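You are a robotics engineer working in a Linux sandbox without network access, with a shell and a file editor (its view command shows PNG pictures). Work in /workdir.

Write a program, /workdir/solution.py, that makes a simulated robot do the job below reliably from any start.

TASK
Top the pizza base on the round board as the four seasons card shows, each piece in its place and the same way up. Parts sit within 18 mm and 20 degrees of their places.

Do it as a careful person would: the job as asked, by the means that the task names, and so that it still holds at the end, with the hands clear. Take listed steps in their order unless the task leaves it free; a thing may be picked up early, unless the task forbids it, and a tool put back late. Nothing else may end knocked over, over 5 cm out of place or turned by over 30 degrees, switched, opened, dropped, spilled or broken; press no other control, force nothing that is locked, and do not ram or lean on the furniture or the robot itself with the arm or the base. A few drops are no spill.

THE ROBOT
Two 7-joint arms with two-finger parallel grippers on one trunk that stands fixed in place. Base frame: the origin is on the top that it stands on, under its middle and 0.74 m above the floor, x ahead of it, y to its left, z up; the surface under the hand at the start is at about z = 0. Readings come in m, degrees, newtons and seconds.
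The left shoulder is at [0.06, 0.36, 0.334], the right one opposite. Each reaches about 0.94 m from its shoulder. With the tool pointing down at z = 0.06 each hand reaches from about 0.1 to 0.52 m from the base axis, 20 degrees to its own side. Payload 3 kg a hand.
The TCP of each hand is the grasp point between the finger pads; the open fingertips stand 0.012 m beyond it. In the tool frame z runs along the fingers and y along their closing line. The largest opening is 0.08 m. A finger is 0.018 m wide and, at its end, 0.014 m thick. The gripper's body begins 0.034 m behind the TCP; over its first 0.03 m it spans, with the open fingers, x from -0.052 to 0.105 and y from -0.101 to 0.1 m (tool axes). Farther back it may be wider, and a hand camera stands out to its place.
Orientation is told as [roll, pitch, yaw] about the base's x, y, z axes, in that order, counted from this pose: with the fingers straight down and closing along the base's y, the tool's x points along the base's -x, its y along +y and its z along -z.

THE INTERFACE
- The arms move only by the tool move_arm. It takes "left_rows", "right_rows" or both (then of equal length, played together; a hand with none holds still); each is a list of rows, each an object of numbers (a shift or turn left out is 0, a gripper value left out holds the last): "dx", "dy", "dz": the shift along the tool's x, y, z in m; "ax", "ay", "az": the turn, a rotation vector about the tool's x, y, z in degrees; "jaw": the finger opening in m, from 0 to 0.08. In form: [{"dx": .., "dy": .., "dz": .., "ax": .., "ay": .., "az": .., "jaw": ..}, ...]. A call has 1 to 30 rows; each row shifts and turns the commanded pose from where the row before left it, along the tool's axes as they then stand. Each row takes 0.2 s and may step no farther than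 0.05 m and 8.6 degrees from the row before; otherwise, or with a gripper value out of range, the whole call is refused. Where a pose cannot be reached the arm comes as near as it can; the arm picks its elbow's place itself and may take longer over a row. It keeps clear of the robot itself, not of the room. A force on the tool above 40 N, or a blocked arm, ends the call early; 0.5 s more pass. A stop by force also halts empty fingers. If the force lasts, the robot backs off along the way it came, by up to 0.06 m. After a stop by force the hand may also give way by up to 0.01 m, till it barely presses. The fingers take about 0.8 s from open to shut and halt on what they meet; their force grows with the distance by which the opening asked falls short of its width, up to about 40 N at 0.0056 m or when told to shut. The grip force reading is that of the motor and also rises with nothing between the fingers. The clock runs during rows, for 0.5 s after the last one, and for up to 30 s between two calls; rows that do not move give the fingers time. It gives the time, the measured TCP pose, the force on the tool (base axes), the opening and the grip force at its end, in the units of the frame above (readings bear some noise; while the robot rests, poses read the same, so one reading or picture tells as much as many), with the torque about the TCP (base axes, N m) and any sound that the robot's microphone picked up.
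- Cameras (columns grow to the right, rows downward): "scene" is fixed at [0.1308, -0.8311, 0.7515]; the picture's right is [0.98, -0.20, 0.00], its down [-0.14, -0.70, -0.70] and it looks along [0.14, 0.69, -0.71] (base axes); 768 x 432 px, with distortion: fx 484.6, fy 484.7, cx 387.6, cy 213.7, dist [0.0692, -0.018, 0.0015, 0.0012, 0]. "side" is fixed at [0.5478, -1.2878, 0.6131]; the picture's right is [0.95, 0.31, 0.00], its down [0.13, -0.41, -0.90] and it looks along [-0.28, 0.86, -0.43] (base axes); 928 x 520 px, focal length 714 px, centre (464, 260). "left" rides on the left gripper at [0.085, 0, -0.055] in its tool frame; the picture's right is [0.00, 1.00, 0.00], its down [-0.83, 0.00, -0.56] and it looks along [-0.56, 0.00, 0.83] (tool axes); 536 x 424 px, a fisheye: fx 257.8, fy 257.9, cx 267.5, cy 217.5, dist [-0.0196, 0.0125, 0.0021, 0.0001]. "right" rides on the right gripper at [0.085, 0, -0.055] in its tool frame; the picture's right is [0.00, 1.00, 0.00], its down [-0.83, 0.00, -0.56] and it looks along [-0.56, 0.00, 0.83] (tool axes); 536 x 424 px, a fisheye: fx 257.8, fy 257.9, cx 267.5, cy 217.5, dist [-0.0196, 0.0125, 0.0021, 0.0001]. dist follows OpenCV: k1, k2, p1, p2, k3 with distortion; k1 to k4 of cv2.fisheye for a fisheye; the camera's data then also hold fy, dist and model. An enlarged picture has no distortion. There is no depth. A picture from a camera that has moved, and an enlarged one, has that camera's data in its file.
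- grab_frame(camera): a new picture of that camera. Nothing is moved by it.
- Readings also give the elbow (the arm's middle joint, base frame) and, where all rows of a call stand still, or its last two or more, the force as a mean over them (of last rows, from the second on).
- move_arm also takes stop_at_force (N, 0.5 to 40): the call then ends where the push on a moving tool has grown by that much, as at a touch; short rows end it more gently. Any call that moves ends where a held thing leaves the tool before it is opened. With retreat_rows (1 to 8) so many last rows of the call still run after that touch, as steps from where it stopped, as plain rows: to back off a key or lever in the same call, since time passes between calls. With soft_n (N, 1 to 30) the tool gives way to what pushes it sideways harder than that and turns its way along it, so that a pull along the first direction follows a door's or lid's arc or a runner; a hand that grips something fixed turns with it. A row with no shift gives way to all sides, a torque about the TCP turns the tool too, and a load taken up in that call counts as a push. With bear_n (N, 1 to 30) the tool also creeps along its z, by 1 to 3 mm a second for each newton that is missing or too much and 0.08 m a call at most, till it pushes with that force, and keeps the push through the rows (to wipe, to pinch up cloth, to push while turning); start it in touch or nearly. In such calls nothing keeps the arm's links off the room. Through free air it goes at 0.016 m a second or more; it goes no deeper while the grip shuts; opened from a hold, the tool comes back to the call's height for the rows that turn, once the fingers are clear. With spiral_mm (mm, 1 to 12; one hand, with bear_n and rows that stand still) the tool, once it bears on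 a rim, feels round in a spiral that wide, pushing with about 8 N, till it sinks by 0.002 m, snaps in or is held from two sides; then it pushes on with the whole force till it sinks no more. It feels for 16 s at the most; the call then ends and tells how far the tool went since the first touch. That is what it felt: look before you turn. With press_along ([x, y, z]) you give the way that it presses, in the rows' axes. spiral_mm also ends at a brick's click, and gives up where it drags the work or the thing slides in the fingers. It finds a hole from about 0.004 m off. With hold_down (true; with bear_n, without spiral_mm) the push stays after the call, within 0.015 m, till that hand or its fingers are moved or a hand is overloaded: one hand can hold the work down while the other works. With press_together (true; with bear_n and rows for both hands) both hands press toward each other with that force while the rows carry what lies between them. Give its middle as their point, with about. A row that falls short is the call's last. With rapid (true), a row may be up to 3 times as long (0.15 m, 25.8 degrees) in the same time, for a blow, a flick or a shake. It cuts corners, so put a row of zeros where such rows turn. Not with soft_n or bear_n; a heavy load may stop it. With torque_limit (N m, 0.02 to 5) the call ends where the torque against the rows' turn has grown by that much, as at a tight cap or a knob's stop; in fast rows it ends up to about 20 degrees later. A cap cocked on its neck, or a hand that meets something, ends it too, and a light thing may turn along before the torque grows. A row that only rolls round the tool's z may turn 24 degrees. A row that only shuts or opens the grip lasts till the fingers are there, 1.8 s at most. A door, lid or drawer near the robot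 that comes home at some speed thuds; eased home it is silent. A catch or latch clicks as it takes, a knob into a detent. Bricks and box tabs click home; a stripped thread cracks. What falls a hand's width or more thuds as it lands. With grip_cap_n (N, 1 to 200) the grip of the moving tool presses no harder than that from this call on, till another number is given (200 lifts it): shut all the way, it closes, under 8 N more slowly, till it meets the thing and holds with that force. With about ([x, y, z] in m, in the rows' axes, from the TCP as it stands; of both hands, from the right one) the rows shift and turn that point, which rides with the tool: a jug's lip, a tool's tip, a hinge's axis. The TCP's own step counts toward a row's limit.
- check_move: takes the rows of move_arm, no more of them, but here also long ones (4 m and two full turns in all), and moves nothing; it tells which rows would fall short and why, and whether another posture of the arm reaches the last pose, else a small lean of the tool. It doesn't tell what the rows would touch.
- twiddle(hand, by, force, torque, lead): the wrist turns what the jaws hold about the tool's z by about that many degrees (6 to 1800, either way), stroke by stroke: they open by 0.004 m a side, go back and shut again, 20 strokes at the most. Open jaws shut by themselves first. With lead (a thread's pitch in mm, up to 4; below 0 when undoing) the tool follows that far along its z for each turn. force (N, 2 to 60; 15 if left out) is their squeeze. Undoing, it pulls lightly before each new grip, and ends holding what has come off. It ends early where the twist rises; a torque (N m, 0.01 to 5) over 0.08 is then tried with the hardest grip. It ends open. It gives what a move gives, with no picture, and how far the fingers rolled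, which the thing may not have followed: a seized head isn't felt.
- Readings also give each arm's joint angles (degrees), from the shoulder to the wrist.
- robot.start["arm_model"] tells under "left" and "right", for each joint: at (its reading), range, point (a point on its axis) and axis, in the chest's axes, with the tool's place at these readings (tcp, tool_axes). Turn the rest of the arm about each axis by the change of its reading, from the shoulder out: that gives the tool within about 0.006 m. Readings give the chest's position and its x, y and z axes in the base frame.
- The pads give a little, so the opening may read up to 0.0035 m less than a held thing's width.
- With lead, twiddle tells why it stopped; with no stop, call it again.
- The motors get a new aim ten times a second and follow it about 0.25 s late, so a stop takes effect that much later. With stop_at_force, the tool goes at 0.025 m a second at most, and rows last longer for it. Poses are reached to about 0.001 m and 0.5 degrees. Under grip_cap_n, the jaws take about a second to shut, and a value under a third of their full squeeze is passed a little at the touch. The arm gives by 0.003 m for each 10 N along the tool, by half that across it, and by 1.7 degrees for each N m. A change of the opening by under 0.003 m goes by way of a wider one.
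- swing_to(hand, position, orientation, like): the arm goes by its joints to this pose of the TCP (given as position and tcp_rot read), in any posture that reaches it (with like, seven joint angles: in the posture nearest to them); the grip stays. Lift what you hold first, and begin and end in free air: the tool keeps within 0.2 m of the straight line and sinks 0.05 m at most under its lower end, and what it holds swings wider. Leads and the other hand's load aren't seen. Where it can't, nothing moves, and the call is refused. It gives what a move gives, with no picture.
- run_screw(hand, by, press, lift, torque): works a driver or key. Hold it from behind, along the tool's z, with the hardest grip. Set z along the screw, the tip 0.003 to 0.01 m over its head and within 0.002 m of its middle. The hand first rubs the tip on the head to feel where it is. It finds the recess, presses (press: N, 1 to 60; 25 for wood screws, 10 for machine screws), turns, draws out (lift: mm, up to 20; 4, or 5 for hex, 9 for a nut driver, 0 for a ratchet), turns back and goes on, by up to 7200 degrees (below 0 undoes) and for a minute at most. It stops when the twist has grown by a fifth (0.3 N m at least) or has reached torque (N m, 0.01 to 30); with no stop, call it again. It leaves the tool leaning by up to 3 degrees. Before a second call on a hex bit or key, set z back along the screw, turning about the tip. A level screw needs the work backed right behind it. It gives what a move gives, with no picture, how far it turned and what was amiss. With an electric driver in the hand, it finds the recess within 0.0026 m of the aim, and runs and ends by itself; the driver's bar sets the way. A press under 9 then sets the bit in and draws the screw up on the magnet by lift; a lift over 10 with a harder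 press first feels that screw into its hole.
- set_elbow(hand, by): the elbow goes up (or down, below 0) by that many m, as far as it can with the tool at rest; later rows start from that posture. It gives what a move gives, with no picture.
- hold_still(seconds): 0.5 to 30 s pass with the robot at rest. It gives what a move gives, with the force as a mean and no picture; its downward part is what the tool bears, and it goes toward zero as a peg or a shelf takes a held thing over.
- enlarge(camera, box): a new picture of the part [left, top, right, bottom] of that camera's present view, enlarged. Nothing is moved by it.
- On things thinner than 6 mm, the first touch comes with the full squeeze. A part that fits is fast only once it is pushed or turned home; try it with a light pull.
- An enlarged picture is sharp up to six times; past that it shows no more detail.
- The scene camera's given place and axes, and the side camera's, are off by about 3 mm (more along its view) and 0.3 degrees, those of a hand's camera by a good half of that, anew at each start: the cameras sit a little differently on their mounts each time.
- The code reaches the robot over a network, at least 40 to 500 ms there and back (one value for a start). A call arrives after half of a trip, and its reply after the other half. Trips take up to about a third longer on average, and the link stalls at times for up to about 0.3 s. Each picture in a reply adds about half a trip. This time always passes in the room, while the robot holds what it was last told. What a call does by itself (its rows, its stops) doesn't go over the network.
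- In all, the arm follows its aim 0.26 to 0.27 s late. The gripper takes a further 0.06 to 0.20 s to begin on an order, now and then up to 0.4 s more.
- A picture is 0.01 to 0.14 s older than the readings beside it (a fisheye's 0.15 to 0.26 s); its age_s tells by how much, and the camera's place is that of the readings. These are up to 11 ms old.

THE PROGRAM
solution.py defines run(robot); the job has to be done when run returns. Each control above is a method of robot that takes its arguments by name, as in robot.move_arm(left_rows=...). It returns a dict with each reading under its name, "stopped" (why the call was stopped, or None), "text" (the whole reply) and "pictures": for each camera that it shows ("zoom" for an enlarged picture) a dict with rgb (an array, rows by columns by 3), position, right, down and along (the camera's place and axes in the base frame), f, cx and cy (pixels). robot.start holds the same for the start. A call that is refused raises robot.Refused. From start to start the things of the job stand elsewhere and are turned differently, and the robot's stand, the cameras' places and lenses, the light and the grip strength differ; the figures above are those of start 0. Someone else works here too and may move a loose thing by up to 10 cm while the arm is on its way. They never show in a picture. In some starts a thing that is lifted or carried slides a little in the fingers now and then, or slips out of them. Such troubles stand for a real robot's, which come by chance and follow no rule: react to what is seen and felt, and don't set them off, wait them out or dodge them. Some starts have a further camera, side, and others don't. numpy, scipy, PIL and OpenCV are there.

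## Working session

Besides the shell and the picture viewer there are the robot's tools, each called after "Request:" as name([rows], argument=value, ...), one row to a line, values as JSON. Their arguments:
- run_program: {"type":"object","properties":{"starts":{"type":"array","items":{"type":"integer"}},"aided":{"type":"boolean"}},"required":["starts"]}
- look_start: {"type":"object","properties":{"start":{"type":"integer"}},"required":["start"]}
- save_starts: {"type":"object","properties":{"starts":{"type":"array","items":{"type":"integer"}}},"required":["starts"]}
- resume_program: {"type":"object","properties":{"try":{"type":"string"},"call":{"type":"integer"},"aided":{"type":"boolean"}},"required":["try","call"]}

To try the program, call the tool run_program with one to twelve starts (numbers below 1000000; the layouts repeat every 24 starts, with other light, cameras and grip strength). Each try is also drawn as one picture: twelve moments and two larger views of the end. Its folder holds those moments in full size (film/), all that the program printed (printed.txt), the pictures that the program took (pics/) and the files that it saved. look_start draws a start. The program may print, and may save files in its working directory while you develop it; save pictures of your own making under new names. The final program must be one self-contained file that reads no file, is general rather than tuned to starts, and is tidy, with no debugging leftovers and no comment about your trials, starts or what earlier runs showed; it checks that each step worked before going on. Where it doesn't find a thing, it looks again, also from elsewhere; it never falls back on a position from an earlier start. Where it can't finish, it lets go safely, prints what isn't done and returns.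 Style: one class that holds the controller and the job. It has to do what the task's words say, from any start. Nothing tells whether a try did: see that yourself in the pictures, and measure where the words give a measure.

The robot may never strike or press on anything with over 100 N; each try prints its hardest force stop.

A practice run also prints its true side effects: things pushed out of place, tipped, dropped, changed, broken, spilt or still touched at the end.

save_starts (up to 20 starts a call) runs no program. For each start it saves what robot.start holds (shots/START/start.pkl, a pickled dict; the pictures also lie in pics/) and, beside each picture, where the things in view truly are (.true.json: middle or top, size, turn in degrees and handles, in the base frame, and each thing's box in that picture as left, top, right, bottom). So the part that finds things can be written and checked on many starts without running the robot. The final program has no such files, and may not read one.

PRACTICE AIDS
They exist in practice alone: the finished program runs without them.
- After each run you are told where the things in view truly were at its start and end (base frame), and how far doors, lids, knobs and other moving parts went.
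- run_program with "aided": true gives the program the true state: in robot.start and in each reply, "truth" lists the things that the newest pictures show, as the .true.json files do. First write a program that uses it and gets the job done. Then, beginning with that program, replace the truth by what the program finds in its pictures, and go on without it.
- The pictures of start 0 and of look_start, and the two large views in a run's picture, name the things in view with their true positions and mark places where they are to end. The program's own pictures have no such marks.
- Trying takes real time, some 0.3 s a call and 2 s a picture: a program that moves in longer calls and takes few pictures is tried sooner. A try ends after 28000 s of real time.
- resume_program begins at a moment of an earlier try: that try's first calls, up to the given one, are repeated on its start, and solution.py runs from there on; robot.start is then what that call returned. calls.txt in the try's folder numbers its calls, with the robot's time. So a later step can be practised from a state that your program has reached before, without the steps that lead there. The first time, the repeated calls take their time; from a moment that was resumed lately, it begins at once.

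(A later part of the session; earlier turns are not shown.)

```bash
cd /workdir; grep -n "shut" runs/030_start1012/log.txt | head -80; cat runs/030_start1012/printed.txt | head -50; ls runs/030_start1012
```

```text
47:27 move_arm move<shut<take<take t=54.5 left rows=1 pos=[0.2478, 0.0352, 0.0218] rot=[0.1, -0.1, -0.1] F=[-0.3, -0.1, -0.4] gap=0.0333 g=8.5 q=[53, 19, 3, 157, -17, 4, 72] {'grip_cap_n': 1}
71:42 move_arm move<shut<take<take t=84.9 right rows=1 pos=[0.2342, -0.4233, 0.0257] rot=[0.0, 30.0, -16.0] F=[-0.8, 1.2, -0.1] gap=0.0352 g=0.2 q=[-24, 9, 4, 171, -5, 30, 1] {'grip_cap_n': 1}
72:43 move_arm move<shut<take<take t=86.2 right rows=1 pos=[0.2343, -0.4234, 0.0257] rot=[0.0, 30.0, -16.0] F=[0.1, -0.1, 0.2] gap=0.0512 g=0.1 q=[-24, 9, 4, 171, -5, 30, 1] {}
73:44 move_arm move<shut<take<take t=88.2 right rows=1 pos=[0.2343, -0.4234, 0.0256] rot=[0.0, 30.0, -16.0] F=[-0.3, -0.2, -0.1] gap=0.0355 g=0.7 q=[-24, 9, 4, 171, -5, 30, 1] {'grip_cap_n': 1}
74:45 move_arm move<shut<take<take t=89.7 right rows=1 pos=[0.2343, -0.4234, 0.0256] rot=[0.0, 30.0, -16.0] F=[-0.3, 0.5, 0.2] gap=0.0514 g=0.1 q=[-24, 9, 4, 171, -5, 30, 1] {}
75:46 move_arm move<shut<take<take t=92.5 right rows=1 pos=[0.2343, -0.4234, 0.0255] rot=[0.0, 30.0, -16.0] F=[0.5, 0.3, 1.9] gap=0.0359 g=0.9 q=[-24, 9, 4, 171, -5, 30, 1] {'grip_cap_n': 1}
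76:47 move_arm move<shut<take<take t=93.8 right rows=1 pos=[0.2343, -0.4234, 0.0254] rot=[0.0, 30.0, -16.0] F=[0.9, -0.3, -0.9] gap=0.0507 g=0.0 q=[-24, 9, 4, 171, -5, 30, 1] {}
77:48 move_arm move<shut<take<take t=96.5 right rows=1 pos=[0.2343, -0.4234, 0.0254] rot=[0.0, 30.0, -16.0] F=[-0.8, 0.5, 1.2] gap=0.0347 g=1.1 q=[-24, 9, 4, 171, -5, 30, 1] {'grip_cap_n': 1}
102:64 move_arm move<shut<take<take t=128.1 left rows=1 pos=[0.2482, 0.0992, 0.0213] rot=[-0.2, 0.2, 0.1] F=[0.0, -0.2, 0.2] gap=0.0354 g=0.8 q=[51, 16, -1, 166, -16, -2, 66] {'grip_cap_n': 1}
103:65 move_arm move<shut<take<take t=129.5 left rows=1 pos=[0.2482, 0.0992, 0.0213] rot=[-0.2, 0.2, 0.1] F=[0.3, -0.1, 0.4] gap=0.0514 g=0.1 q=[51, 16, -1, 166, -16, -2, 66] {}
104:66 move_arm move<shut<take<take t=132.0 left rows=1 pos=[0.2482, 0.0993, 0.0215] rot=[-0.2, 0.2, 0.1] F=[0.0, 0.3, 0.6] gap=0.0358 g=0.3 q=[51, 16, -1, 166, -16, -2, 66] {'grip_cap_n': 1}
105:67 move_arm move<shut<take<take t=133.3 left rows=1 pos=[0.2482, 0.0993, 0.0215] rot=[-0.2, 0.2, 0.1] F=[-0.1, 0.6, -0.1] gap=0.0507 g=0.1 q=[51, 16, -1, 166, -16, -2, 66] {}
106:68 move_arm move<shut<take<take t=135.9 left rows=1 pos=[0.2482, 0.0992, 0.0214] rot=[-0.2, 0.2, 0.1] F=[-0.3, -0.6, 0.0] gap=0.0335 g=4.6 q=[51, 16, -1, 166, -16, -2, 66] {'grip_cap_n': 1}
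131:84 move_arm move<shut<take<take t=167.8 right rows=1 pos=[0.2307, -0.4853, 0.0254] rot=[0.1, 30.1, -3.9] F=[0.6, -0.1, 1.0] gap=0.0354 g=1.6 q=[-27, 10, -4, 168, -25, 32, -3] {'grip_cap_n': 1}
155:99 move_arm move<shut<take<take t=197.6 right rows=1 pos=[0.3617, -0.4844, 0.0213] rot=[0.0, 0.1, 0.0] F=[0.1, -0.7, 0.8] gap=0.0285 g=3.9 q=[-21, 16, 1, 165, 10, -1, -30] {'grip_cap_n': 3}
178:113 move_arm move<shut<take<take t=224.7 right rows=1 pos=[0.427, -0.4847, 0.0236] rot=[0.4, 0.0, 0.0] F=[0.6, 0.4, 0.9] gap=0.0287 g=3.7 q=[-11, 19, -4, 155, 17, 6, -32] {'grip_cap_n': 3}
201:127 move_arm move<shut<take<take t=253.5 right rows=1 pos=[0.295, -0.4854, 0.0236] rot=[0.1, 17.8, 0.2] F=[-0.3, -1.7, -0.4] gap=0.0286 g=2.6 q=[-26, 12, -2, 166, -24, 20, -5] {'grip_cap_n': 3}
225:142 move_arm move<shut<take<take t=285.0 left rows=1 pos=[0.3796, 0.1036, 0.0254] rot=[-0.2, 6.2, 48.2] F=[0.3, 0.2, -0.2] gap=0.0180 g=4.2 q=[25, 21, 13, 151, 12, 9, 74] {'grip_cap_n': 7}
248:156 move_arm move<shut<take<take t=314.7 left rows=1 pos=[0.3141, 0.0995, 0.025] rot=[-0.2, -0.1, 8.3] F=[-0.3, 0.4, 0.6] gap=0.0175 g=7.4 q=[36, 18, 4, 159, -22, 3, 71] {'grip_cap_n': 7}
272:171 move_arm move<shut<take<take t=344.7 left rows=1 pos=[0.4455, 0.1089, 0.0259] rot=[-0.3, -0.1, -3.9] F=[-0.5, -0.6, -0.2] gap=0.0243 g=6.0 q=[16, 25, 13, 142, -21, 14, 45] {'grip_cap_n': 7}
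295:185 move_arm move<shut<take<take t=372.0 left rows=1 pos=[0.3154, 0.0378, 0.0218] rot=[0.1, 0.1, -0.2] F=[0.6, -0.1, -0.4] gap=0.0299 g=7.1 q=[36, 22, 10, 150, -25, 9, 70] {'grip_cap_n': 7}
319:200 move_arm move<shut<take<take t=400.6 left rows=1 pos=[0.3807, 0.0402, 0.0256] rot=[0.1, 6.0, -0.2] F=[-0.2, 0.0, 0.0] gap=0.0298 g=6.6 q=[21, 26, 20, 141, -14, 20, 52] {'grip_cap_n': 7}
342:214 move_arm move<shut<take<take t=432.8 left rows=1 pos=[0.4472, 0.0455, 0.0265] rot=[0.2, 12.0, 0.3] F=[0.4, -1.1, 0.3] gap=0.0296 g=7.5 q=[14, 32, 22, 129, -9, 32, 42] {'grip_cap_n': 7}
367:230 move_arm move<shut<take<take t=465.2 right rows=1 pos=[0.2965, -0.4193, 0.0243] rot=[0.4, 18.2, 0.0] F=[-0.5, 0.4, 0.4] gap=0.0290 g=6.7 q=[-19, 10, 4, 169, -15, 19, 0] {'grip_cap_n': 7}
406:252 move_arm move<shut<take<take t=506.4 right rows=1 pos=[0.4274, -0.4187, 0.0232] rot=[0.7, 6.3, 0.4] F=[-1.0, 0.5, 0.2] gap=0.0291 g=7.1 q=[-18, 18, 7, 154, -12, 14, -1] {'grip_cap_n': 7}
429:266 move_arm move<shut<take<take t=533.4 right rows=1 pos=[0.2793, -0.4556, 0.0254] rot=[0.3, 24.2, 0.2] F=[1.0, -0.1, -0.3] gap=0.0287 g=5.9 q=[-34, 11, 10, 166, -25, 28, 0] {'grip_cap_n': 7}
Setback: the tomato is no longer under the hand.
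All 16 pieces lie in their places.
calls.txt
film
film.png
log.txt
p001.pkl
p002.pkl
p003.pkl
p004.pkl
p005.pkl
p006.pkl
p007.pkl
p008.pkl
p009.pkl
p010.pkl
p011.pkl
p012.pkl
p013.pkl
p014.pkl
p015.pkl
p016.pkl
p017.pkl
p018.pkl
p019.pkl
p020.pkl
p021.pkl
p022.pkl
p023.pkl
p024.pkl
p025.pkl
p026.pkl
p027.pkl
p028.pkl
p029.pkl
p030.pkl
p031.pkl
p032.pkl
p033.pkl
p034.pkl
p035.pkl
p036.pkl
p037.pkl
p038.pkl
p039.pkl
p040.pkl
p041.pkl
p042.pkl
p043.pkl
p044.pkl
p045.pkl
p046.pkl
p047.pkl
p048.pkl
p049.pkl
p050.pkl
p051.pkl
p052.pkl
p053.pkl
p054.pkl
p055.pkl
p056.pkl
p057.pkl
p058.pkl
p059.pkl
p060.pkl
p061.pkl
p062.pkl
p063.pkl
p064.pkl
p065.pkl
p066.pkl
p067.pkl
p068.pkl
p069.pkl
p070.pkl
p071.pkl
p072.pkl
p073.pkl
p074.pkl
p075.pkl
p076.pkl
p077.pkl
p078.pkl
p079.pkl
p080.pkl
pics
printed.txt
solution.py
```

```bash
cd /workdir; cat src/a_head.py src/f_motion.py src/h_job.py
```

```text
"""Top a pizza base as the card behind it shows.

Lengths are in metres and angles in degrees, in the robot's base frame. A hand's pose is
(x, y, z, yaw, lean), where a positive lean tips the hand's top away from its camera.
"""
from contextlib import suppress
from types import SimpleNamespace as Record

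import cv2
import numpy as np
from scipy.optimize import least_squares
from scipy.spatial.transform import Rotation


class PizzaTopper:
    """Reads the card, finds the pizza and the toppings, and lays them one by one."""

    # The toppings in the card's order: half length, half width and height; how far above its foot
    # the fingertips may end, and their squeeze in newtons. Cheese and sausage crush easily.
    KINDS = {
        "mozzarella": Record(long=0.0185, short=0.0185, height=0.013, hold=0.002, squeeze=1),
        "sausage": Record(long=0.015, short=0.015, height=0.012, hold=0.004, squeeze=3),
        "olive": Record(long=0.0125, short=0.0095, height=0.018, hold=0.0055, squeeze=7),
        "mushroom": Record(long=0.016, short=0.016, height=0.016, hold=0.0055, squeeze=7),
        "tomato": Record(long=0.015, short=0.015, height=0.017, hold=0.003, squeeze=7),
    }

    # How they look from above, by kind and by whether they lie upside down. The outline is that of an
    # ellipsoid with its middle at the height `waist` and the half height `bulge`, and has at least
    # the sharpness `edge`. Redness, yellowness and lightness, less the dough's, are `tones` +- `spread`.
    LOOKS = {
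        ("mozzarella", False): Record(waist=0.0095, bulge=0.007, edge=1.55,
                                      tones=(-0.11, -0.21, 0.0), spread=(0.14, 0.15, 0.75)),
        ("sausage", False): Record(waist=0.012, bulge=0.0, edge=2.2,
                                   tones=(0.36, -0.13, -0.45), spread=(0.34, 0.17, 0.7)),
        ("olive", False): Record(waist=0.009, bulge=0.009, edge=2.4,
                                 tones=(0.03, -0.3, -1.45), spread=(0.2, 0.2, 0.7)),
        ("mushroom", False): Record(waist=0.009, bulge=0.011, edge=1.9,
                                    tones=(0.06, -0.07, -0.5), spread=(0.18, 0.2, 0.85)),
        ("mushroom", True): Record(waist=0.009, bulge=0.011, edge=1.8,
                                   tones=(0.05, -0.01, -0.35), spread=(0.18, 0.19, 0.8)),
        ("tomato", False): Record(waist=0.005, bulge=0.011, edge=2.2,
                                  tones=(0.83, 0.37, -0.6), spread=(0.3, 0.35, 0.75)),
        ("tomato", True): Record(waist=0.016, bulge=0.0, edge=2.1,
                                 tones=(0.6, 0.28, -0.4), spread=(0.55, 0.6, 0.8)),
    }

    # The pizza on its board, and the trays.
    SAUCE_RADIUS, RIM_FOOT, RIM_RADIUS, BOARD_RADIUS = 0.114, 0.112, 0.140, 0.150
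    STRIP_HALF_WIDTH = 0.004
    TRAY_HALF_SIZE = (0.134, 0.068)
    TRAY_Z, BOARD_Z, SAUCE_Z, STRIP_Z, RIM_Z = 0.008, 0.012, 0.020, 0.0255, 0.0315

    # The hand: fingertips beyond the TCP, a finger's section, and points as ahead, left and up from the TCP.
    TIP, FINGER_WIDTH, FINGER_THICKNESS = 0.012, 0.018, 0.014
    CAMERA = np.array([-0.085, 0.0, 0.055])
    BODY = np.array([(x, y, z) for x, z in ((-0.024, 0.034), (0.024, 0.034), (0.035, 0.1))
                     for y in (-0.102, -0.05, 0.05, 0.102)]
                    + [(x, y, 0.042) for x in (-0.105, -0.07, 0.052) for y in (-0.02, 0.02)] + [(0.06, 0, 0.26)])
    # The arm: the wrist's axis lies this far behind the TCP and this far to the shoulder's side.
    WRIST_BACK, WRIST_ASIDE = 0.207, 0.088
    FOLDED, STRETCHED = 0.222, 0.69       # the comfortable range from shoulder to wrist
    SHOULDERS = {"left": np.array([0.06, 0.36, 0.334]), "right": np.array([0.06, -0.36, 0.334])}
    SIDES, OTHER = {"left": 1, "right": -1}, {"left": "right", "right": "left"}
    # The robot's own uprights, the two arm bases and the stand between them: x, y, radius.
    UPRIGHTS = np.array([(0.06, 0.36, 0.075), (0.06, -0.36, 0.075), (0.03, 0.0, 0.06)])

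    CARRY_Z, CLOSE_LOOK_Z, WIDE_LOOK_Z, PARK_Z = 0.072, 0.11, 0.20, 0.27
    # The task allows 18 mm and 20 degrees; a piece that uses more than a share of that is laid again.
    ALLOWED_SHIFT, ALLOWED_TURN, GOOD_SHARE = 0.018, 20, 0.55
    TRIES_PER_PLACE = 10

    class Setback(Exception):
        """A step did not work; the job can go on after a new look."""

    def __init__(self, robot):
        self.robot = robot
        self.state = robot.start
        self.aim = {hand: self.measured_pose(hand) for hand in self.SHOULDERS}
        self.pizza = None       # its middle, and the direction of the strip that points to the card
        self.card = None        # a point on its face, and the face's normal
        self.trays = {}         # by the hand on whose side each lies
        self.places = []
        self.pieces = []
        self.grips = []         # where and how the fingers have been already
        self.dough = {}         # its tones, as each hand's camera shows them
        self.hand = "left"      # the one at work
        self.held = None        # the plan of the piece in the fingers
        self.inspected = False

    # ------------------------------------------------------------------ moving

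    def measured_pose(self, hand):
        roll, pitch, yaw = self.state[hand + "_tcp_rot"]
        return np.array(self.state[hand + "_position"], float), self.tool_axes(yaw, pitch, roll)

    def pose(self, hand):
        """The commanded pose, with the yaw counted within half a turn of the arm's bearing."""
        position, axes = self.aim[hand]
        ahead, bearing = -axes[:, 0], self.bearing(hand, position)
        yaw = bearing + self.wrap(np.degrees(np.arctan2(ahead[1], ahead[0])) - bearing, 360)
        return np.array([*position, yaw, -np.degrees(np.arcsin(ahead[2]))])

    def bearing(self, hand, point):
        dx, dy = point[:2] - self.SHOULDERS[hand][:2]
        return np.degrees(np.arctan2(dy, dx))

    def gap(self, hand):
        return self.state[hand + "_finger_gap"]

    def carries(self, hand):
        return self.held is not None and self.held.hand == hand

    def grip_force(self, hand):
        return self.state[hand + "_grip_force"]

    def feels_piece(self, plan):
        """A very light hold does not show in the force, so the opening counts as well."""
        gap = self.gap(plan.hand)
        return gap > 0.006 and (gap > plan.width - 0.007 or self.grip_force(plan.hand) > 0.9)

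    def rows(self, hand, poses, step, turn_step):
        """Rows that lead straight through these poses, and where each row ends."""
        position, axes = self.aim[hand]
        rows, ends = [], []
        for pose in poses:
            shift = pose[:3] - position
            turn = Rotation.from_matrix(axes.T @ self.tool_axes(*pose[3:])).as_rotvec(degrees=True)
            count = int(np.ceil(max(np.linalg.norm(shift) / step, np.linalg.norm(turn) / turn_step) - 1e-3))
            for _ in range(count):
                rows.append(dict(zip(("dx", "dy", "dz", "ax", "ay", "az"),
                                     (np.r_[axes.T @ shift, turn] / count).tolist())))
                position = position + shift / count
                axes = axes @ Rotation.from_rotvec(turn / count, degrees=True).as_matrix()
                ends.append((position, axes))
        return (rows, ends) if rows else ([{"dz": 0.0}], [self.aim[hand]])

    def move(self, hand, poses, step=0.04, jaw=None, rest=0, **options):
        """Go through these poses and rest for some rows. False if the hand was stopped or fell short."""
        rows, ends = self.rows(hand, poses, step, 8)
        rows, ends = rows + [{"dz": 0.0}] * rest, ends + ends[-1:] * rest
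        if jaw is not None:
            rows[0]["jaw"] = float(np.clip(jaw, 0, 0.08))
        for first in range(0, len(rows), 30):
            self.state = self.robot.move_arm(**{hand + "_rows": rows[first:first + 30]}, **options)
            self.aim[hand] = ends[first:first + 30][-1]
            if self.state["stopped"] or np.linalg.norm(self.measured_pose(hand)[0] - self.aim[hand][0]) > 0.012:
                self.aim[hand] = self.measured_pose(hand)
                return False
        return True

    @staticmethod
    def lifted(pose, rise):
        return pose + (0, 0, rise, 0, 0)

    def stretch(self, hand, pose):
        """The distance from shoulder to wrist that this pose asks for."""
        up = -self.tool_axes(*pose[3:])[:, 2]
        span = pose[:3] + self.WRIST_BACK * up - self.SHOULDERS[hand]
        return np.hypot(span @ up, np.linalg.norm(np.cross(span, up)) - self.WRIST_ASIDE)

    def eased(self, hand, pose):
        """The pose with as much more lean as the arm needs so near its own base."""
        pose = np.array(pose, float)
        while (self.stretch(hand, pose) < self.FOLDED and pose[4] < 38
               and abs(pose[3] - self.bearing(hand, pose)) < 65):
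            pose[4] += 2
        return pose

    def route(self, hand, start, goal):
        """Poses that rise, cross over and sink to the goal. Where the straight way would brush
        the card or the robot's uprights, the hand turns over the middle of the table."""
        level = max(min(start[2], goal[2]), self.CARRY_Z)
        corners = [self.lifted(pose, max(level - pose[2], 0)) for pose in (start, goal)]
        room = [self.body_room(pose) for pose in np.linspace(*corners, 12)]
        if min(room) < min(0.02, room[0], room[-1]) - 0.002:
            corners[1:1] = [np.r_[np.clip(pose[0], 0.28, 0.42), pose[1:]] for pose in corners]
        poses = [corners[0]]
        for a, b in zip(corners, corners[1:]):
            count = int(max(np.linalg.norm((b - a)[:3]) / 0.12, abs(b - a)[3] / 90)) + 1
            poses += list(np.linspace(a, b, count + 1)[1:])
        if not self.carries(hand):
            poses = [self.eased(hand, pose) for pose in poses[:-1]] + poses[-1:]
        return poses + [goal]

    def go(self, hand, way, **options):
        """Follow the poses that `way` gives, and make sure that a carried piece came along."""
        for _ in range(3):
            arrived = self.move(hand, way(), step=0.025 if self.carries(hand) else 0.04, **options)
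            if self.carries(hand) and not self.feels_piece(self.held):
                raise self.Setback(f"the {self.held.piece.kind} slipped from the fingers")
            if arrived:
                return
            # The arm may only have lagged, and a piece that shifts between the pads can be reported as lost.
            if self.state["stopped"] and "left the tool" not in self.state["stopped"]:
                break
        raise self.Setback(f"the {hand} hand did not get there: {self.state['stopped'] or 'out of reach'}")

    def travel(self, hand, goal, **options):
        self.go(hand, lambda: self.route(hand, self.pose(hand), goal), **options)

    def park(self, hand):
        goal = np.array([0.33, self.SHOULDERS[hand][1], self.PARK_Z, 0, 0])
        if self.pizza:
            goal[1] = self.pizza.xy[1] + 0.39 * self.SIDES[hand]
        if np.linalg.norm(self.aim[hand][0] - goal[:3]) > 0.02:
            self.travel(hand, self.eased(hand, goal), jaw=0.06)

    def work_with(self, hand):
        self.park(self.OTHER[hand])
        self.hand = hand

    # ------------------------------------------------------------------ looking

    def snap(self, hand):
        picture = dict(self.robot.grab_frame(camera=hand)["pictures"][hand], hand=hand)
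        picture["between_fingers"] = 0.0 if self.carries(hand) else max(self.gap(hand) / 0.22 - 0.02, 0.01)
        return picture

    def view_pose(self, hand, xy, z, yaw, lean=None):
        """A pose from which the hand's camera has this spot in the middle of its clear view."""
        for tilt in range(0, 40, 5) if lean is None else [lean]:
            camera = self.on_hand(np.array([0, 0, z, 0, tilt]), self.CAMERA)
            ahead = camera[0] + (camera[2] - self.SAUCE_Z) * np.tan(np.radians(22 - tilt))
            pose = np.array([*(xy - self.turn(yaw) @ (ahead, 0)), z, yaw, tilt])
            for _ in range(15):
                if self.body_room(pose) < 0.02:
                    pose[0] += 0.01 * np.sign(0.35 - pose[0])
            if self.stretch(hand, pose) > self.FOLDED or abs(yaw - self.bearing(hand, pose)) > 65:
                break
        return pose

    def view(self, xy, z, yaw=0.0):
        """Bring the working hand's camera over a spot and take a picture."""
        hand = self.hand
        if self.held:
            self.travel(hand, self.view_pose(hand, xy, z, yaw, self.held.lean), rest=2)
        else:
            self.travel(hand, self.view_pose(hand, xy, z, yaw), rest=2, jaw=0.06)
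        return self.snap(hand)

    def look(self, xy, z, yaw=0.0):
        """Note where the pieces round a spot are. True if the pizza was seen where it belongs."""
        picture = self.view(xy, z, yaw)
        seen = self.note_pizza(picture, self.fit_cross(picture, self.pizza))
        self.note_pieces(picture)
        return seen

    def look_closely(self, piece, yaw):
        """Look at a piece from close by, from a second side if need be. False if it is not there."""
        spot = 0.6 * piece.xy + 0.4 * self.pizza.xy if self.on_pizza(piece) else piece.xy
        bearing = self.bearing(self.hand, spot)
        yaw = np.clip(yaw, bearing - 60, bearing + 60)
        for turn in (0, 40 if yaw < bearing else -40):
            piece.missed = max(piece.missed, 0.5)
            self.look(spot, self.CLOSE_LOOK_Z, yaw + turn)
            if not piece.missed:
                return True
        self.forget(piece)
        return False

    def note_pizza(self, picture, pizza):
        """Take over a well-founded pose of the pizza; what lies on it goes along."""
        if pizza and pizza.support >= 40:
            for piece in filter(self.on_pizza, self.pieces):
                piece.xy = pizza.xy + self.turn(pizza.angle - self.pizza.angle) @ (piece.xy - self.pizza.xy)
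            self.pizza = pizza
            self.dough[picture["hand"]] = pizza.dough
        return pizza is not None

    def note_pieces(self, picture):
        """Bring the list of pieces up to date. One that is missing from two pictures is forgotten."""
        shown = self.spot_pieces(picture)
        known, self.pieces = self.pieces, []
        for found in shown:
            near = [piece for piece in known if np.linalg.norm(piece.xy - found.xy) < 0.014]
            known = [piece for piece in known if not any(piece is other for other in near)]
            piece = next((piece for piece in near if piece.kind == found.kind), found)
            vars(piece).update(vars(found), flipped=(piece.flipped + found.flipped) / 2, tries=piece.tries)
            self.pieces.append(piece)
        for piece in known:
            piece.missed += self.in_plain_view(picture, piece)
        self.pieces += [piece for piece in known if piece.missed < 2]

    def forget(self, piece):
        self.pieces = [other for other in self.pieces if other is not piece]
< truncated lines 287-305 >
...   def read_card(self):
        """Read the places off the card. Two views must agree; they also tell where the card stands."""
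        readings = []
        for ahead, left, z in ((0.08, 0.09, 0.32), (0.08, -0.04, 0.31), (0.05, 0.03, 0.35),
                               (0.03, -0.09, 0.33), (0.03, 0.16, 0.33), (0.0, 0.0, 0.3)):
            self.travel("left", np.array([*(self.pizza.xy + (ahead, left)), z, 0, -36]), rest=2, jaw=0.08)
            picture = self.snap("left")
            sight = self.spot_drawing(picture)
            if sight is None:
                continue
            marks = self.read_drawing(picture, sight)
            for other, other_sight, other_marks in readings:
                if self.same_reading(marks, other_marks):
                    origins = [picture["position"], other["position"]]
                    right, left, top, bottom = (
                        self.nearest_point(origins, [sight(end), other_sight(end)])
                        for end in np.array([(1, 0), (-1, 0), (0, 1), (0, -1)]))
                    normal = np.cross(right - left, top - bottom)
                    self.card = Record(point=(top + bottom) / 2, normal=normal / np.linalg.norm(normal))
                    self.places = [Record(tries=0, laid=0, **vars(mark)) for mark in marks]
                    return
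            readings.append((picture, sight, marks))
        raise self.Setback("the card could not be read")

    def survey(self, hand):
        """Look over the pizza and over the tray on this hand's side."""
        self.work_with(hand)
        self.look(self.pizza.xy, self.WIDE_LOOK_Z)
        pictures = [self.view(self.pizza.xy + (ahead, 0.26 * self.SIDES[hand]), self.WIDE_LOOK_Z)
                    for ahead in (0.03, -0.07)]
        if trays := [tray for tray in map(self.spot_tray, pictures) if tray]:
            self.trays[hand] = max(trays, key=lambda tray: tray.support)
        for picture in pictures:
            self.note_pieces(picture)

    def search(self, kind):
        """Look everywhere, from above and then from nearer by, till a spare piece of this kind shows."""
        hands = (self.hand, self.OTHER[self.hand])
        for hand in hands:
            self.survey(hand)
            if self.spare_pieces(kind):
                return True
        for hand in hands[::-1]:
            self.work_with(hand)
            for aside in (0.04, 0.18, 0.32):
                for ahead in (-0.12, 0.0, 0.11):
                    with suppress(self.Setback):
                        self.look(self.pizza.xy + (ahead, aside * self.SIDES[hand]), 0.15, -20 * self.SIDES[hand])
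                    if self.spare_pieces(kind):
                        return True
        return False

    def inspect(self):
        """Go over the topped pizza quarter by quarter."""
        self.inspected = True
        self.work_with("left")
        for corner in ((1, 1), (1, -1), (-1, -1), (-1, 1)):
            self.look(self.pizza.xy + 0.04 * np.array(corner), self.CLOSE_LOOK_Z + 0.02)
        for piece in [piece for piece in self.pieces if piece.missed and self.on_pizza(piece)]:
            self.look_closely(piece, -30.0)

    # ------------------------------------------------------------------ handling a piece

    def shut(self, plan):
        """Close on a piece. A touch that leaves it loose is repeated; a harder squeeze could crush it."""
        for again in range(8):
            if again:
                self.move(plan.hand, [], jaw=plan.opening)
            self.move(plan.hand, [], jaw=0.0, grip_cap_n=self.KINDS[plan.piece.kind].squeeze)
            if self.grip_force(plan.hand) > 1.5 or self.gap(plan.hand) < plan.width - 0.002:
                break
        return self.feels_piece(plan)

    def take(self, plan):
        """Pick a piece up, after a last look at it from just above."""
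        hand, piece = plan.hand, plan.piece
        top = piece.floor + self.KINDS[piece.kind].height
        stubborn = piece.tries > 3

        def pose(tips_z):
            return self.grip_pose(plan.origin, tips_z, plan.take_yaw, plan.lean)

        self.grips.append(Record(hand=hand, xy=plan.origin, yaw=plan.take_yaw))
        self.travel(hand, pose(top + 0.018), jaw=plan.opening, grip_cap_n=200, rest=2)
        piece.missed = 0.5
        self.note_pieces(self.snap(hand))
        if (piece.missed or np.linalg.norm(piece.xy - plan.origin) > 0.009) and not stubborn:
            raise self.Setback(f"the {piece.kind} is no longer under the hand")
        self.inspected = False
        self.move(hand, [pose(plan.take_z)], step=0.003, stop_at_force=3)
        too_low = pose(plan.take_z)[2] - self.state[hand + "_position"][2]
        if too_low < -0.004:
            raise self.Setback(f"the fingers met something above the {piece.kind}")
        if too_low > 0.0007:
            self.move(hand, [self.lifted(self.pose(hand), too_low)])
        if not self.shut(plan) or (abs(self.gap(hand) - plan.width) > 0.0065 and not stubborn):
            self.move(hand, [], jaw=plan.opening)
            raise self.Setback(f"the fingers did not close well on the {piece.kind}")
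        self.held = plan
        self.forget(piece)

    def lower(self, pose):
        """Sink with the held piece to a pose or till it touches; gives how far above the pose that was."""
        hand = self.held.hand
        self.travel(hand, self.lifted(pose, 0.02))
        if not self.move(hand, [pose], step=0.003, stop_at_force=2.5) and "left the tool" in str(self.state["stopped"]):
            self.move(hand, [pose], step=0.003, stop_at_force=2.5)
        return self.state[hand + "_position"][2] - pose[2]

    def let_go(self):
        """Open just wide enough, so that the neighbours stay put, and rise clear."""
        plan, self.held = self.held, None
        self.move(plan.hand, [], jaw=max(self.gap(plan.hand), plan.width) + 0.004)
        self.move(plan.hand, [self.lifted(self.pose(plan.hand), 0.022)], step=0.008)

    def lay(self, place):
        """Lay the held piece on its place, if that is still there and free, and look at the result."""
        plan = self.held
        spot = 0.4 * self.place_xy(place) + 0.6 * self.pizza.xy
        if not any(self.look(spot, z, plan.lay_yaw) for z in (self.CARRY_Z, self.CLOSE_LOOK_Z + 0.02)):
            self.put_back()
            self.find_pizza()
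            return
        goal = self.place_xy(place)
        self.grips.append(Record(hand=plan.hand, xy=goal, yaw=plan.lay_yaw))
        if self.blocked(place) or self.lower(self.grip_pose(goal, plan.lay_z, plan.lay_yaw, plan.lean)) > 0.0095:
            raise self.Setback(f"something is in the way of the {place.kind}")
        self.let_go()
        place.laid += 1
        piece = Record(kind=place.kind, xy=goal, angle=self.place_angle(place), floor=self.SAUCE_Z,
                       flipped=0.0, missed=0, tries=0)
        self.pieces.append(piece)
        self.look_closely(piece, plan.lay_yaw)

    def put_back(self):
        plan = self.held
        with suppress(self.Setback):
            self.lower(self.grip_pose(plan.origin, plan.take_z + 0.001, plan.take_yaw, plan.lean))
        self.let_go()
        self.look(plan.origin, self.WIDE_LOOK_Z)

    def turn_over(self, taker):
        """Pass the held piece to the other hand, nose to nose, which turns it upside down."""
        giver = self.held
        right = giver if giver.hand == "right" else taker
        middle = np.array([0.34, -0.04, 0.18 + self.WRIST_BACK * np.sin(np.radians(right.lean))])

        def ready(plan):
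            return np.array([*(middle + (0.04, 0.2 * self.SIDES[plan.hand], 0.02)), 0, plan.lean])

        def facing(plan, back=0.0):
            tips = plan.hold - self.KINDS[plan.piece.kind].height / 2 + back
            ahead, _, up = self.grip_pose(np.zeros(2), tips, 0, plan.lean)[:3]
            if plan is right:
                return np.array([*(middle - (0, up, ahead)), -90, 90 + plan.lean, 0])
            return np.array([*(middle + (ahead, up, 0)), -plan.lean, 0, -90])

        self.travel(giver.hand, ready(giver))
        self.travel(taker.hand, ready(taker), jaw=taker.width + 0.022, grip_cap_n=200)
        passed = (self.move(giver.hand, [facing(giver)], step=0.025) and self.feels_piece(giver)
                  and self.move(taker.hand, [facing(taker, 0.05)])
                  and self.move(taker.hand, [facing(taker)], step=0.005, stop_at_force=3) and self.shut(taker))
        self.held, empty = (taker, giver) if passed else (giver, taker)
        self.move(empty.hand, [], jaw=empty.width + 0.022)
        if np.linalg.norm(self.aim[empty.hand][0] - middle) < 0.04:
            self.move(empty.hand, [facing(empty, 0.05)], step=0.02)
        self.move(empty.hand, [ready(empty)])
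        self.work_with(self.held.hand)
        self.go(self.hand, lambda: [ready(self.held)])
        if not passed:
            raise self.Setback(f"the {giver.piece.kind} could not be turned over")

    # ------------------------------------------------------------------ the job

    def place_xy(self, place):
        return self.pizza.xy + self.turn(self.pizza.angle) @ place.spot * self.SAUCE_RADIUS

    def place_angle(self, place):
        return place.angle + self.pizza.angle

    def on_pizza(self, piece):
        return np.linalg.norm(piece.xy - self.pizza.xy) < self.RIM_RADIUS

    def fills(self, piece, place, share=None):
        """Whether a piece lies in this place. The demand eases a little each time it is laid again."""
        share = share or min(self.GOOD_SHARE + 0.08 * max(place.laid - 1, 0), 0.85)
        shape = self.KINDS[piece.kind]
        turned = abs(self.wrap(piece.angle - self.place_angle(place))) if shape.long > shape.short else 0
        return (piece.kind == place.kind and piece.flipped < 0.4 and turned < share * self.ALLOWED_TURN
                and np.linalg.norm(piece.xy - self.place_xy(place)) < share * self.ALLOWED_SHIFT)

    def open_places(self, share=None):
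        return [place for place in self.places if not any(self.fills(piece, place, share) for piece in self.pieces)]

    def spare_pieces(self, kind):
        return [piece for piece in self.pieces
                if piece.kind == kind and not any(self.fills(piece, place) for place in self.places)]

    def blocked(self, place, mover=None):
        return any(self.distance_to(piece, self.place_xy(place)) < self.KINDS[place.kind].short - 0.004
                   for piece in self.pieces if piece is not mover and not piece.missed)

    def next_transfer(self):
        """The piece and the place to do next; the piece is None if there is none to be seen.
        Kinds go in the card's order. Strays on the pizza come first, and the middle of a row
        before its ends, which leaves the fingers the most room."""
        order = list(self.KINDS)

        def rank(piece, place):
            way = np.linalg.norm(piece.xy - self.place_xy(place)) if piece else 1.0
            return (self.blocked(place, piece), order.index(place.kind), piece is None,
                    piece and (piece.missed >= 1, piece.tries // 2, way > 0.025, not self.on_pizza(piece)),
                    round(np.ptp(np.abs(place.spot)), 1) > 0.2, way)

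        pairs = [(piece, place) for place in self.open_places() if place.tries < self.TRIES_PER_PLACE
                 for piece in self.spare_pieces(place.kind) or [None]]
        return min(pairs, key=lambda pair: rank(*pair), default=None)

    def best_plan(self, piece, place):
        """How to take a piece: to its place, or only as far as the other hand if it is upside down."""
        aside = piece.xy[1] - self.pizza.xy[1]
        goal = (piece.xy, piece.angle) if piece.flipped >= 0.4 else (self.place_xy(place), self.place_angle(place))
        plans = [self.plan_transfer(hand, piece, *goal) for hand, side in self.SIDES.items() if aside * side > -0.15]
        plan = min(plans, key=lambda plan: plan.cost + (plan.hand != self.hand))
        if plan.cost == np.inf:
            raise self.Setback(f"the {piece.kind} lies out of reach")
        return plan

    def transfer(self, piece, place):
        piece.tries += 1
        plan = self.best_plan(piece, place)
        self.work_with(plan.hand)
        if not self.look_closely(piece, plan.take_yaw):
            raise self.Setback(f"the {piece.kind} is not where it was seen")
        if self.fills(piece, place):
            return
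        flipped = piece.flipped >= 0.4
        plan = self.best_plan(piece, place)
        self.work_with(plan.hand)
        self.take(plan)
        if flipped:
            goal = self.place_xy(place)
            upright = Record(kind=piece.kind, xy=goal, angle=0.0, floor=self.SAUCE_Z)
            taker = self.plan_transfer(self.OTHER[plan.hand], upright, goal, 0.0)
            if taker.cost == np.inf:
                raise self.Setback(f"the other hand cannot lay the {piece.kind}")
            self.turn_over(taker)
        self.lay(place)

    def recover(self):
        """After a setback: put down what is still held, and see where things are now."""
        spot = self.pose(self.hand)[:2]
        if self.held and self.feels_piece(self.held):
            self.put_back()
            return
        if self.held:
            spot, self.held = (spot + self.held.origin) / 2, None
        self.move(self.hand, [self.lifted(self.pose(self.hand), 0.025)], step=0.01)
        self.look(spot, self.WIDE_LOOK_Z)

    def top_pizza(self):
        self.find_pizza()
        self.read_card()
        for hand in self.SIDES:
            self.survey(hand)
        while (pair := self.next_transfer()) or not self.inspected:
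            try:
                if pair is None:
                    self.inspect()
                    continue
                piece, place = pair
                place.tries += 1
                if piece:
                    self.transfer(piece, place)
                elif not self.search(place.kind):
                    place.tries += self.TRIES_PER_PLACE // 2
            except self.Setback as setback:
                print(f"Setback: {setback}.")
                with suppress(self.Setback):
                    self.recover()

    def run(self):
        try:
            self.top_pizza()
        except (self.Setback, self.robot.Refused) as trouble:
            print(f"Cannot go on: {trouble}.")
        with suppress(self.Setback, self.robot.Refused):
            if self.held:
                self.put_back()
        for hand in (self.hand, self.OTHER[self.hand]):
            with suppress(self.Setback, self.robot.Refused):
                self.park(hand)
        missing = [place.kind for place in self.open_places(share=1.0)]
        if not self.places:
            print("Not done: no topping was laid.")
        elif missing:
            print(f"Not done: places still lack {', '.join(missing)}.")
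        else:
            print(f"All {len(self.places)} pieces lie in their places.")


def run(robot):
    PizzaTopper(robot).run()
```

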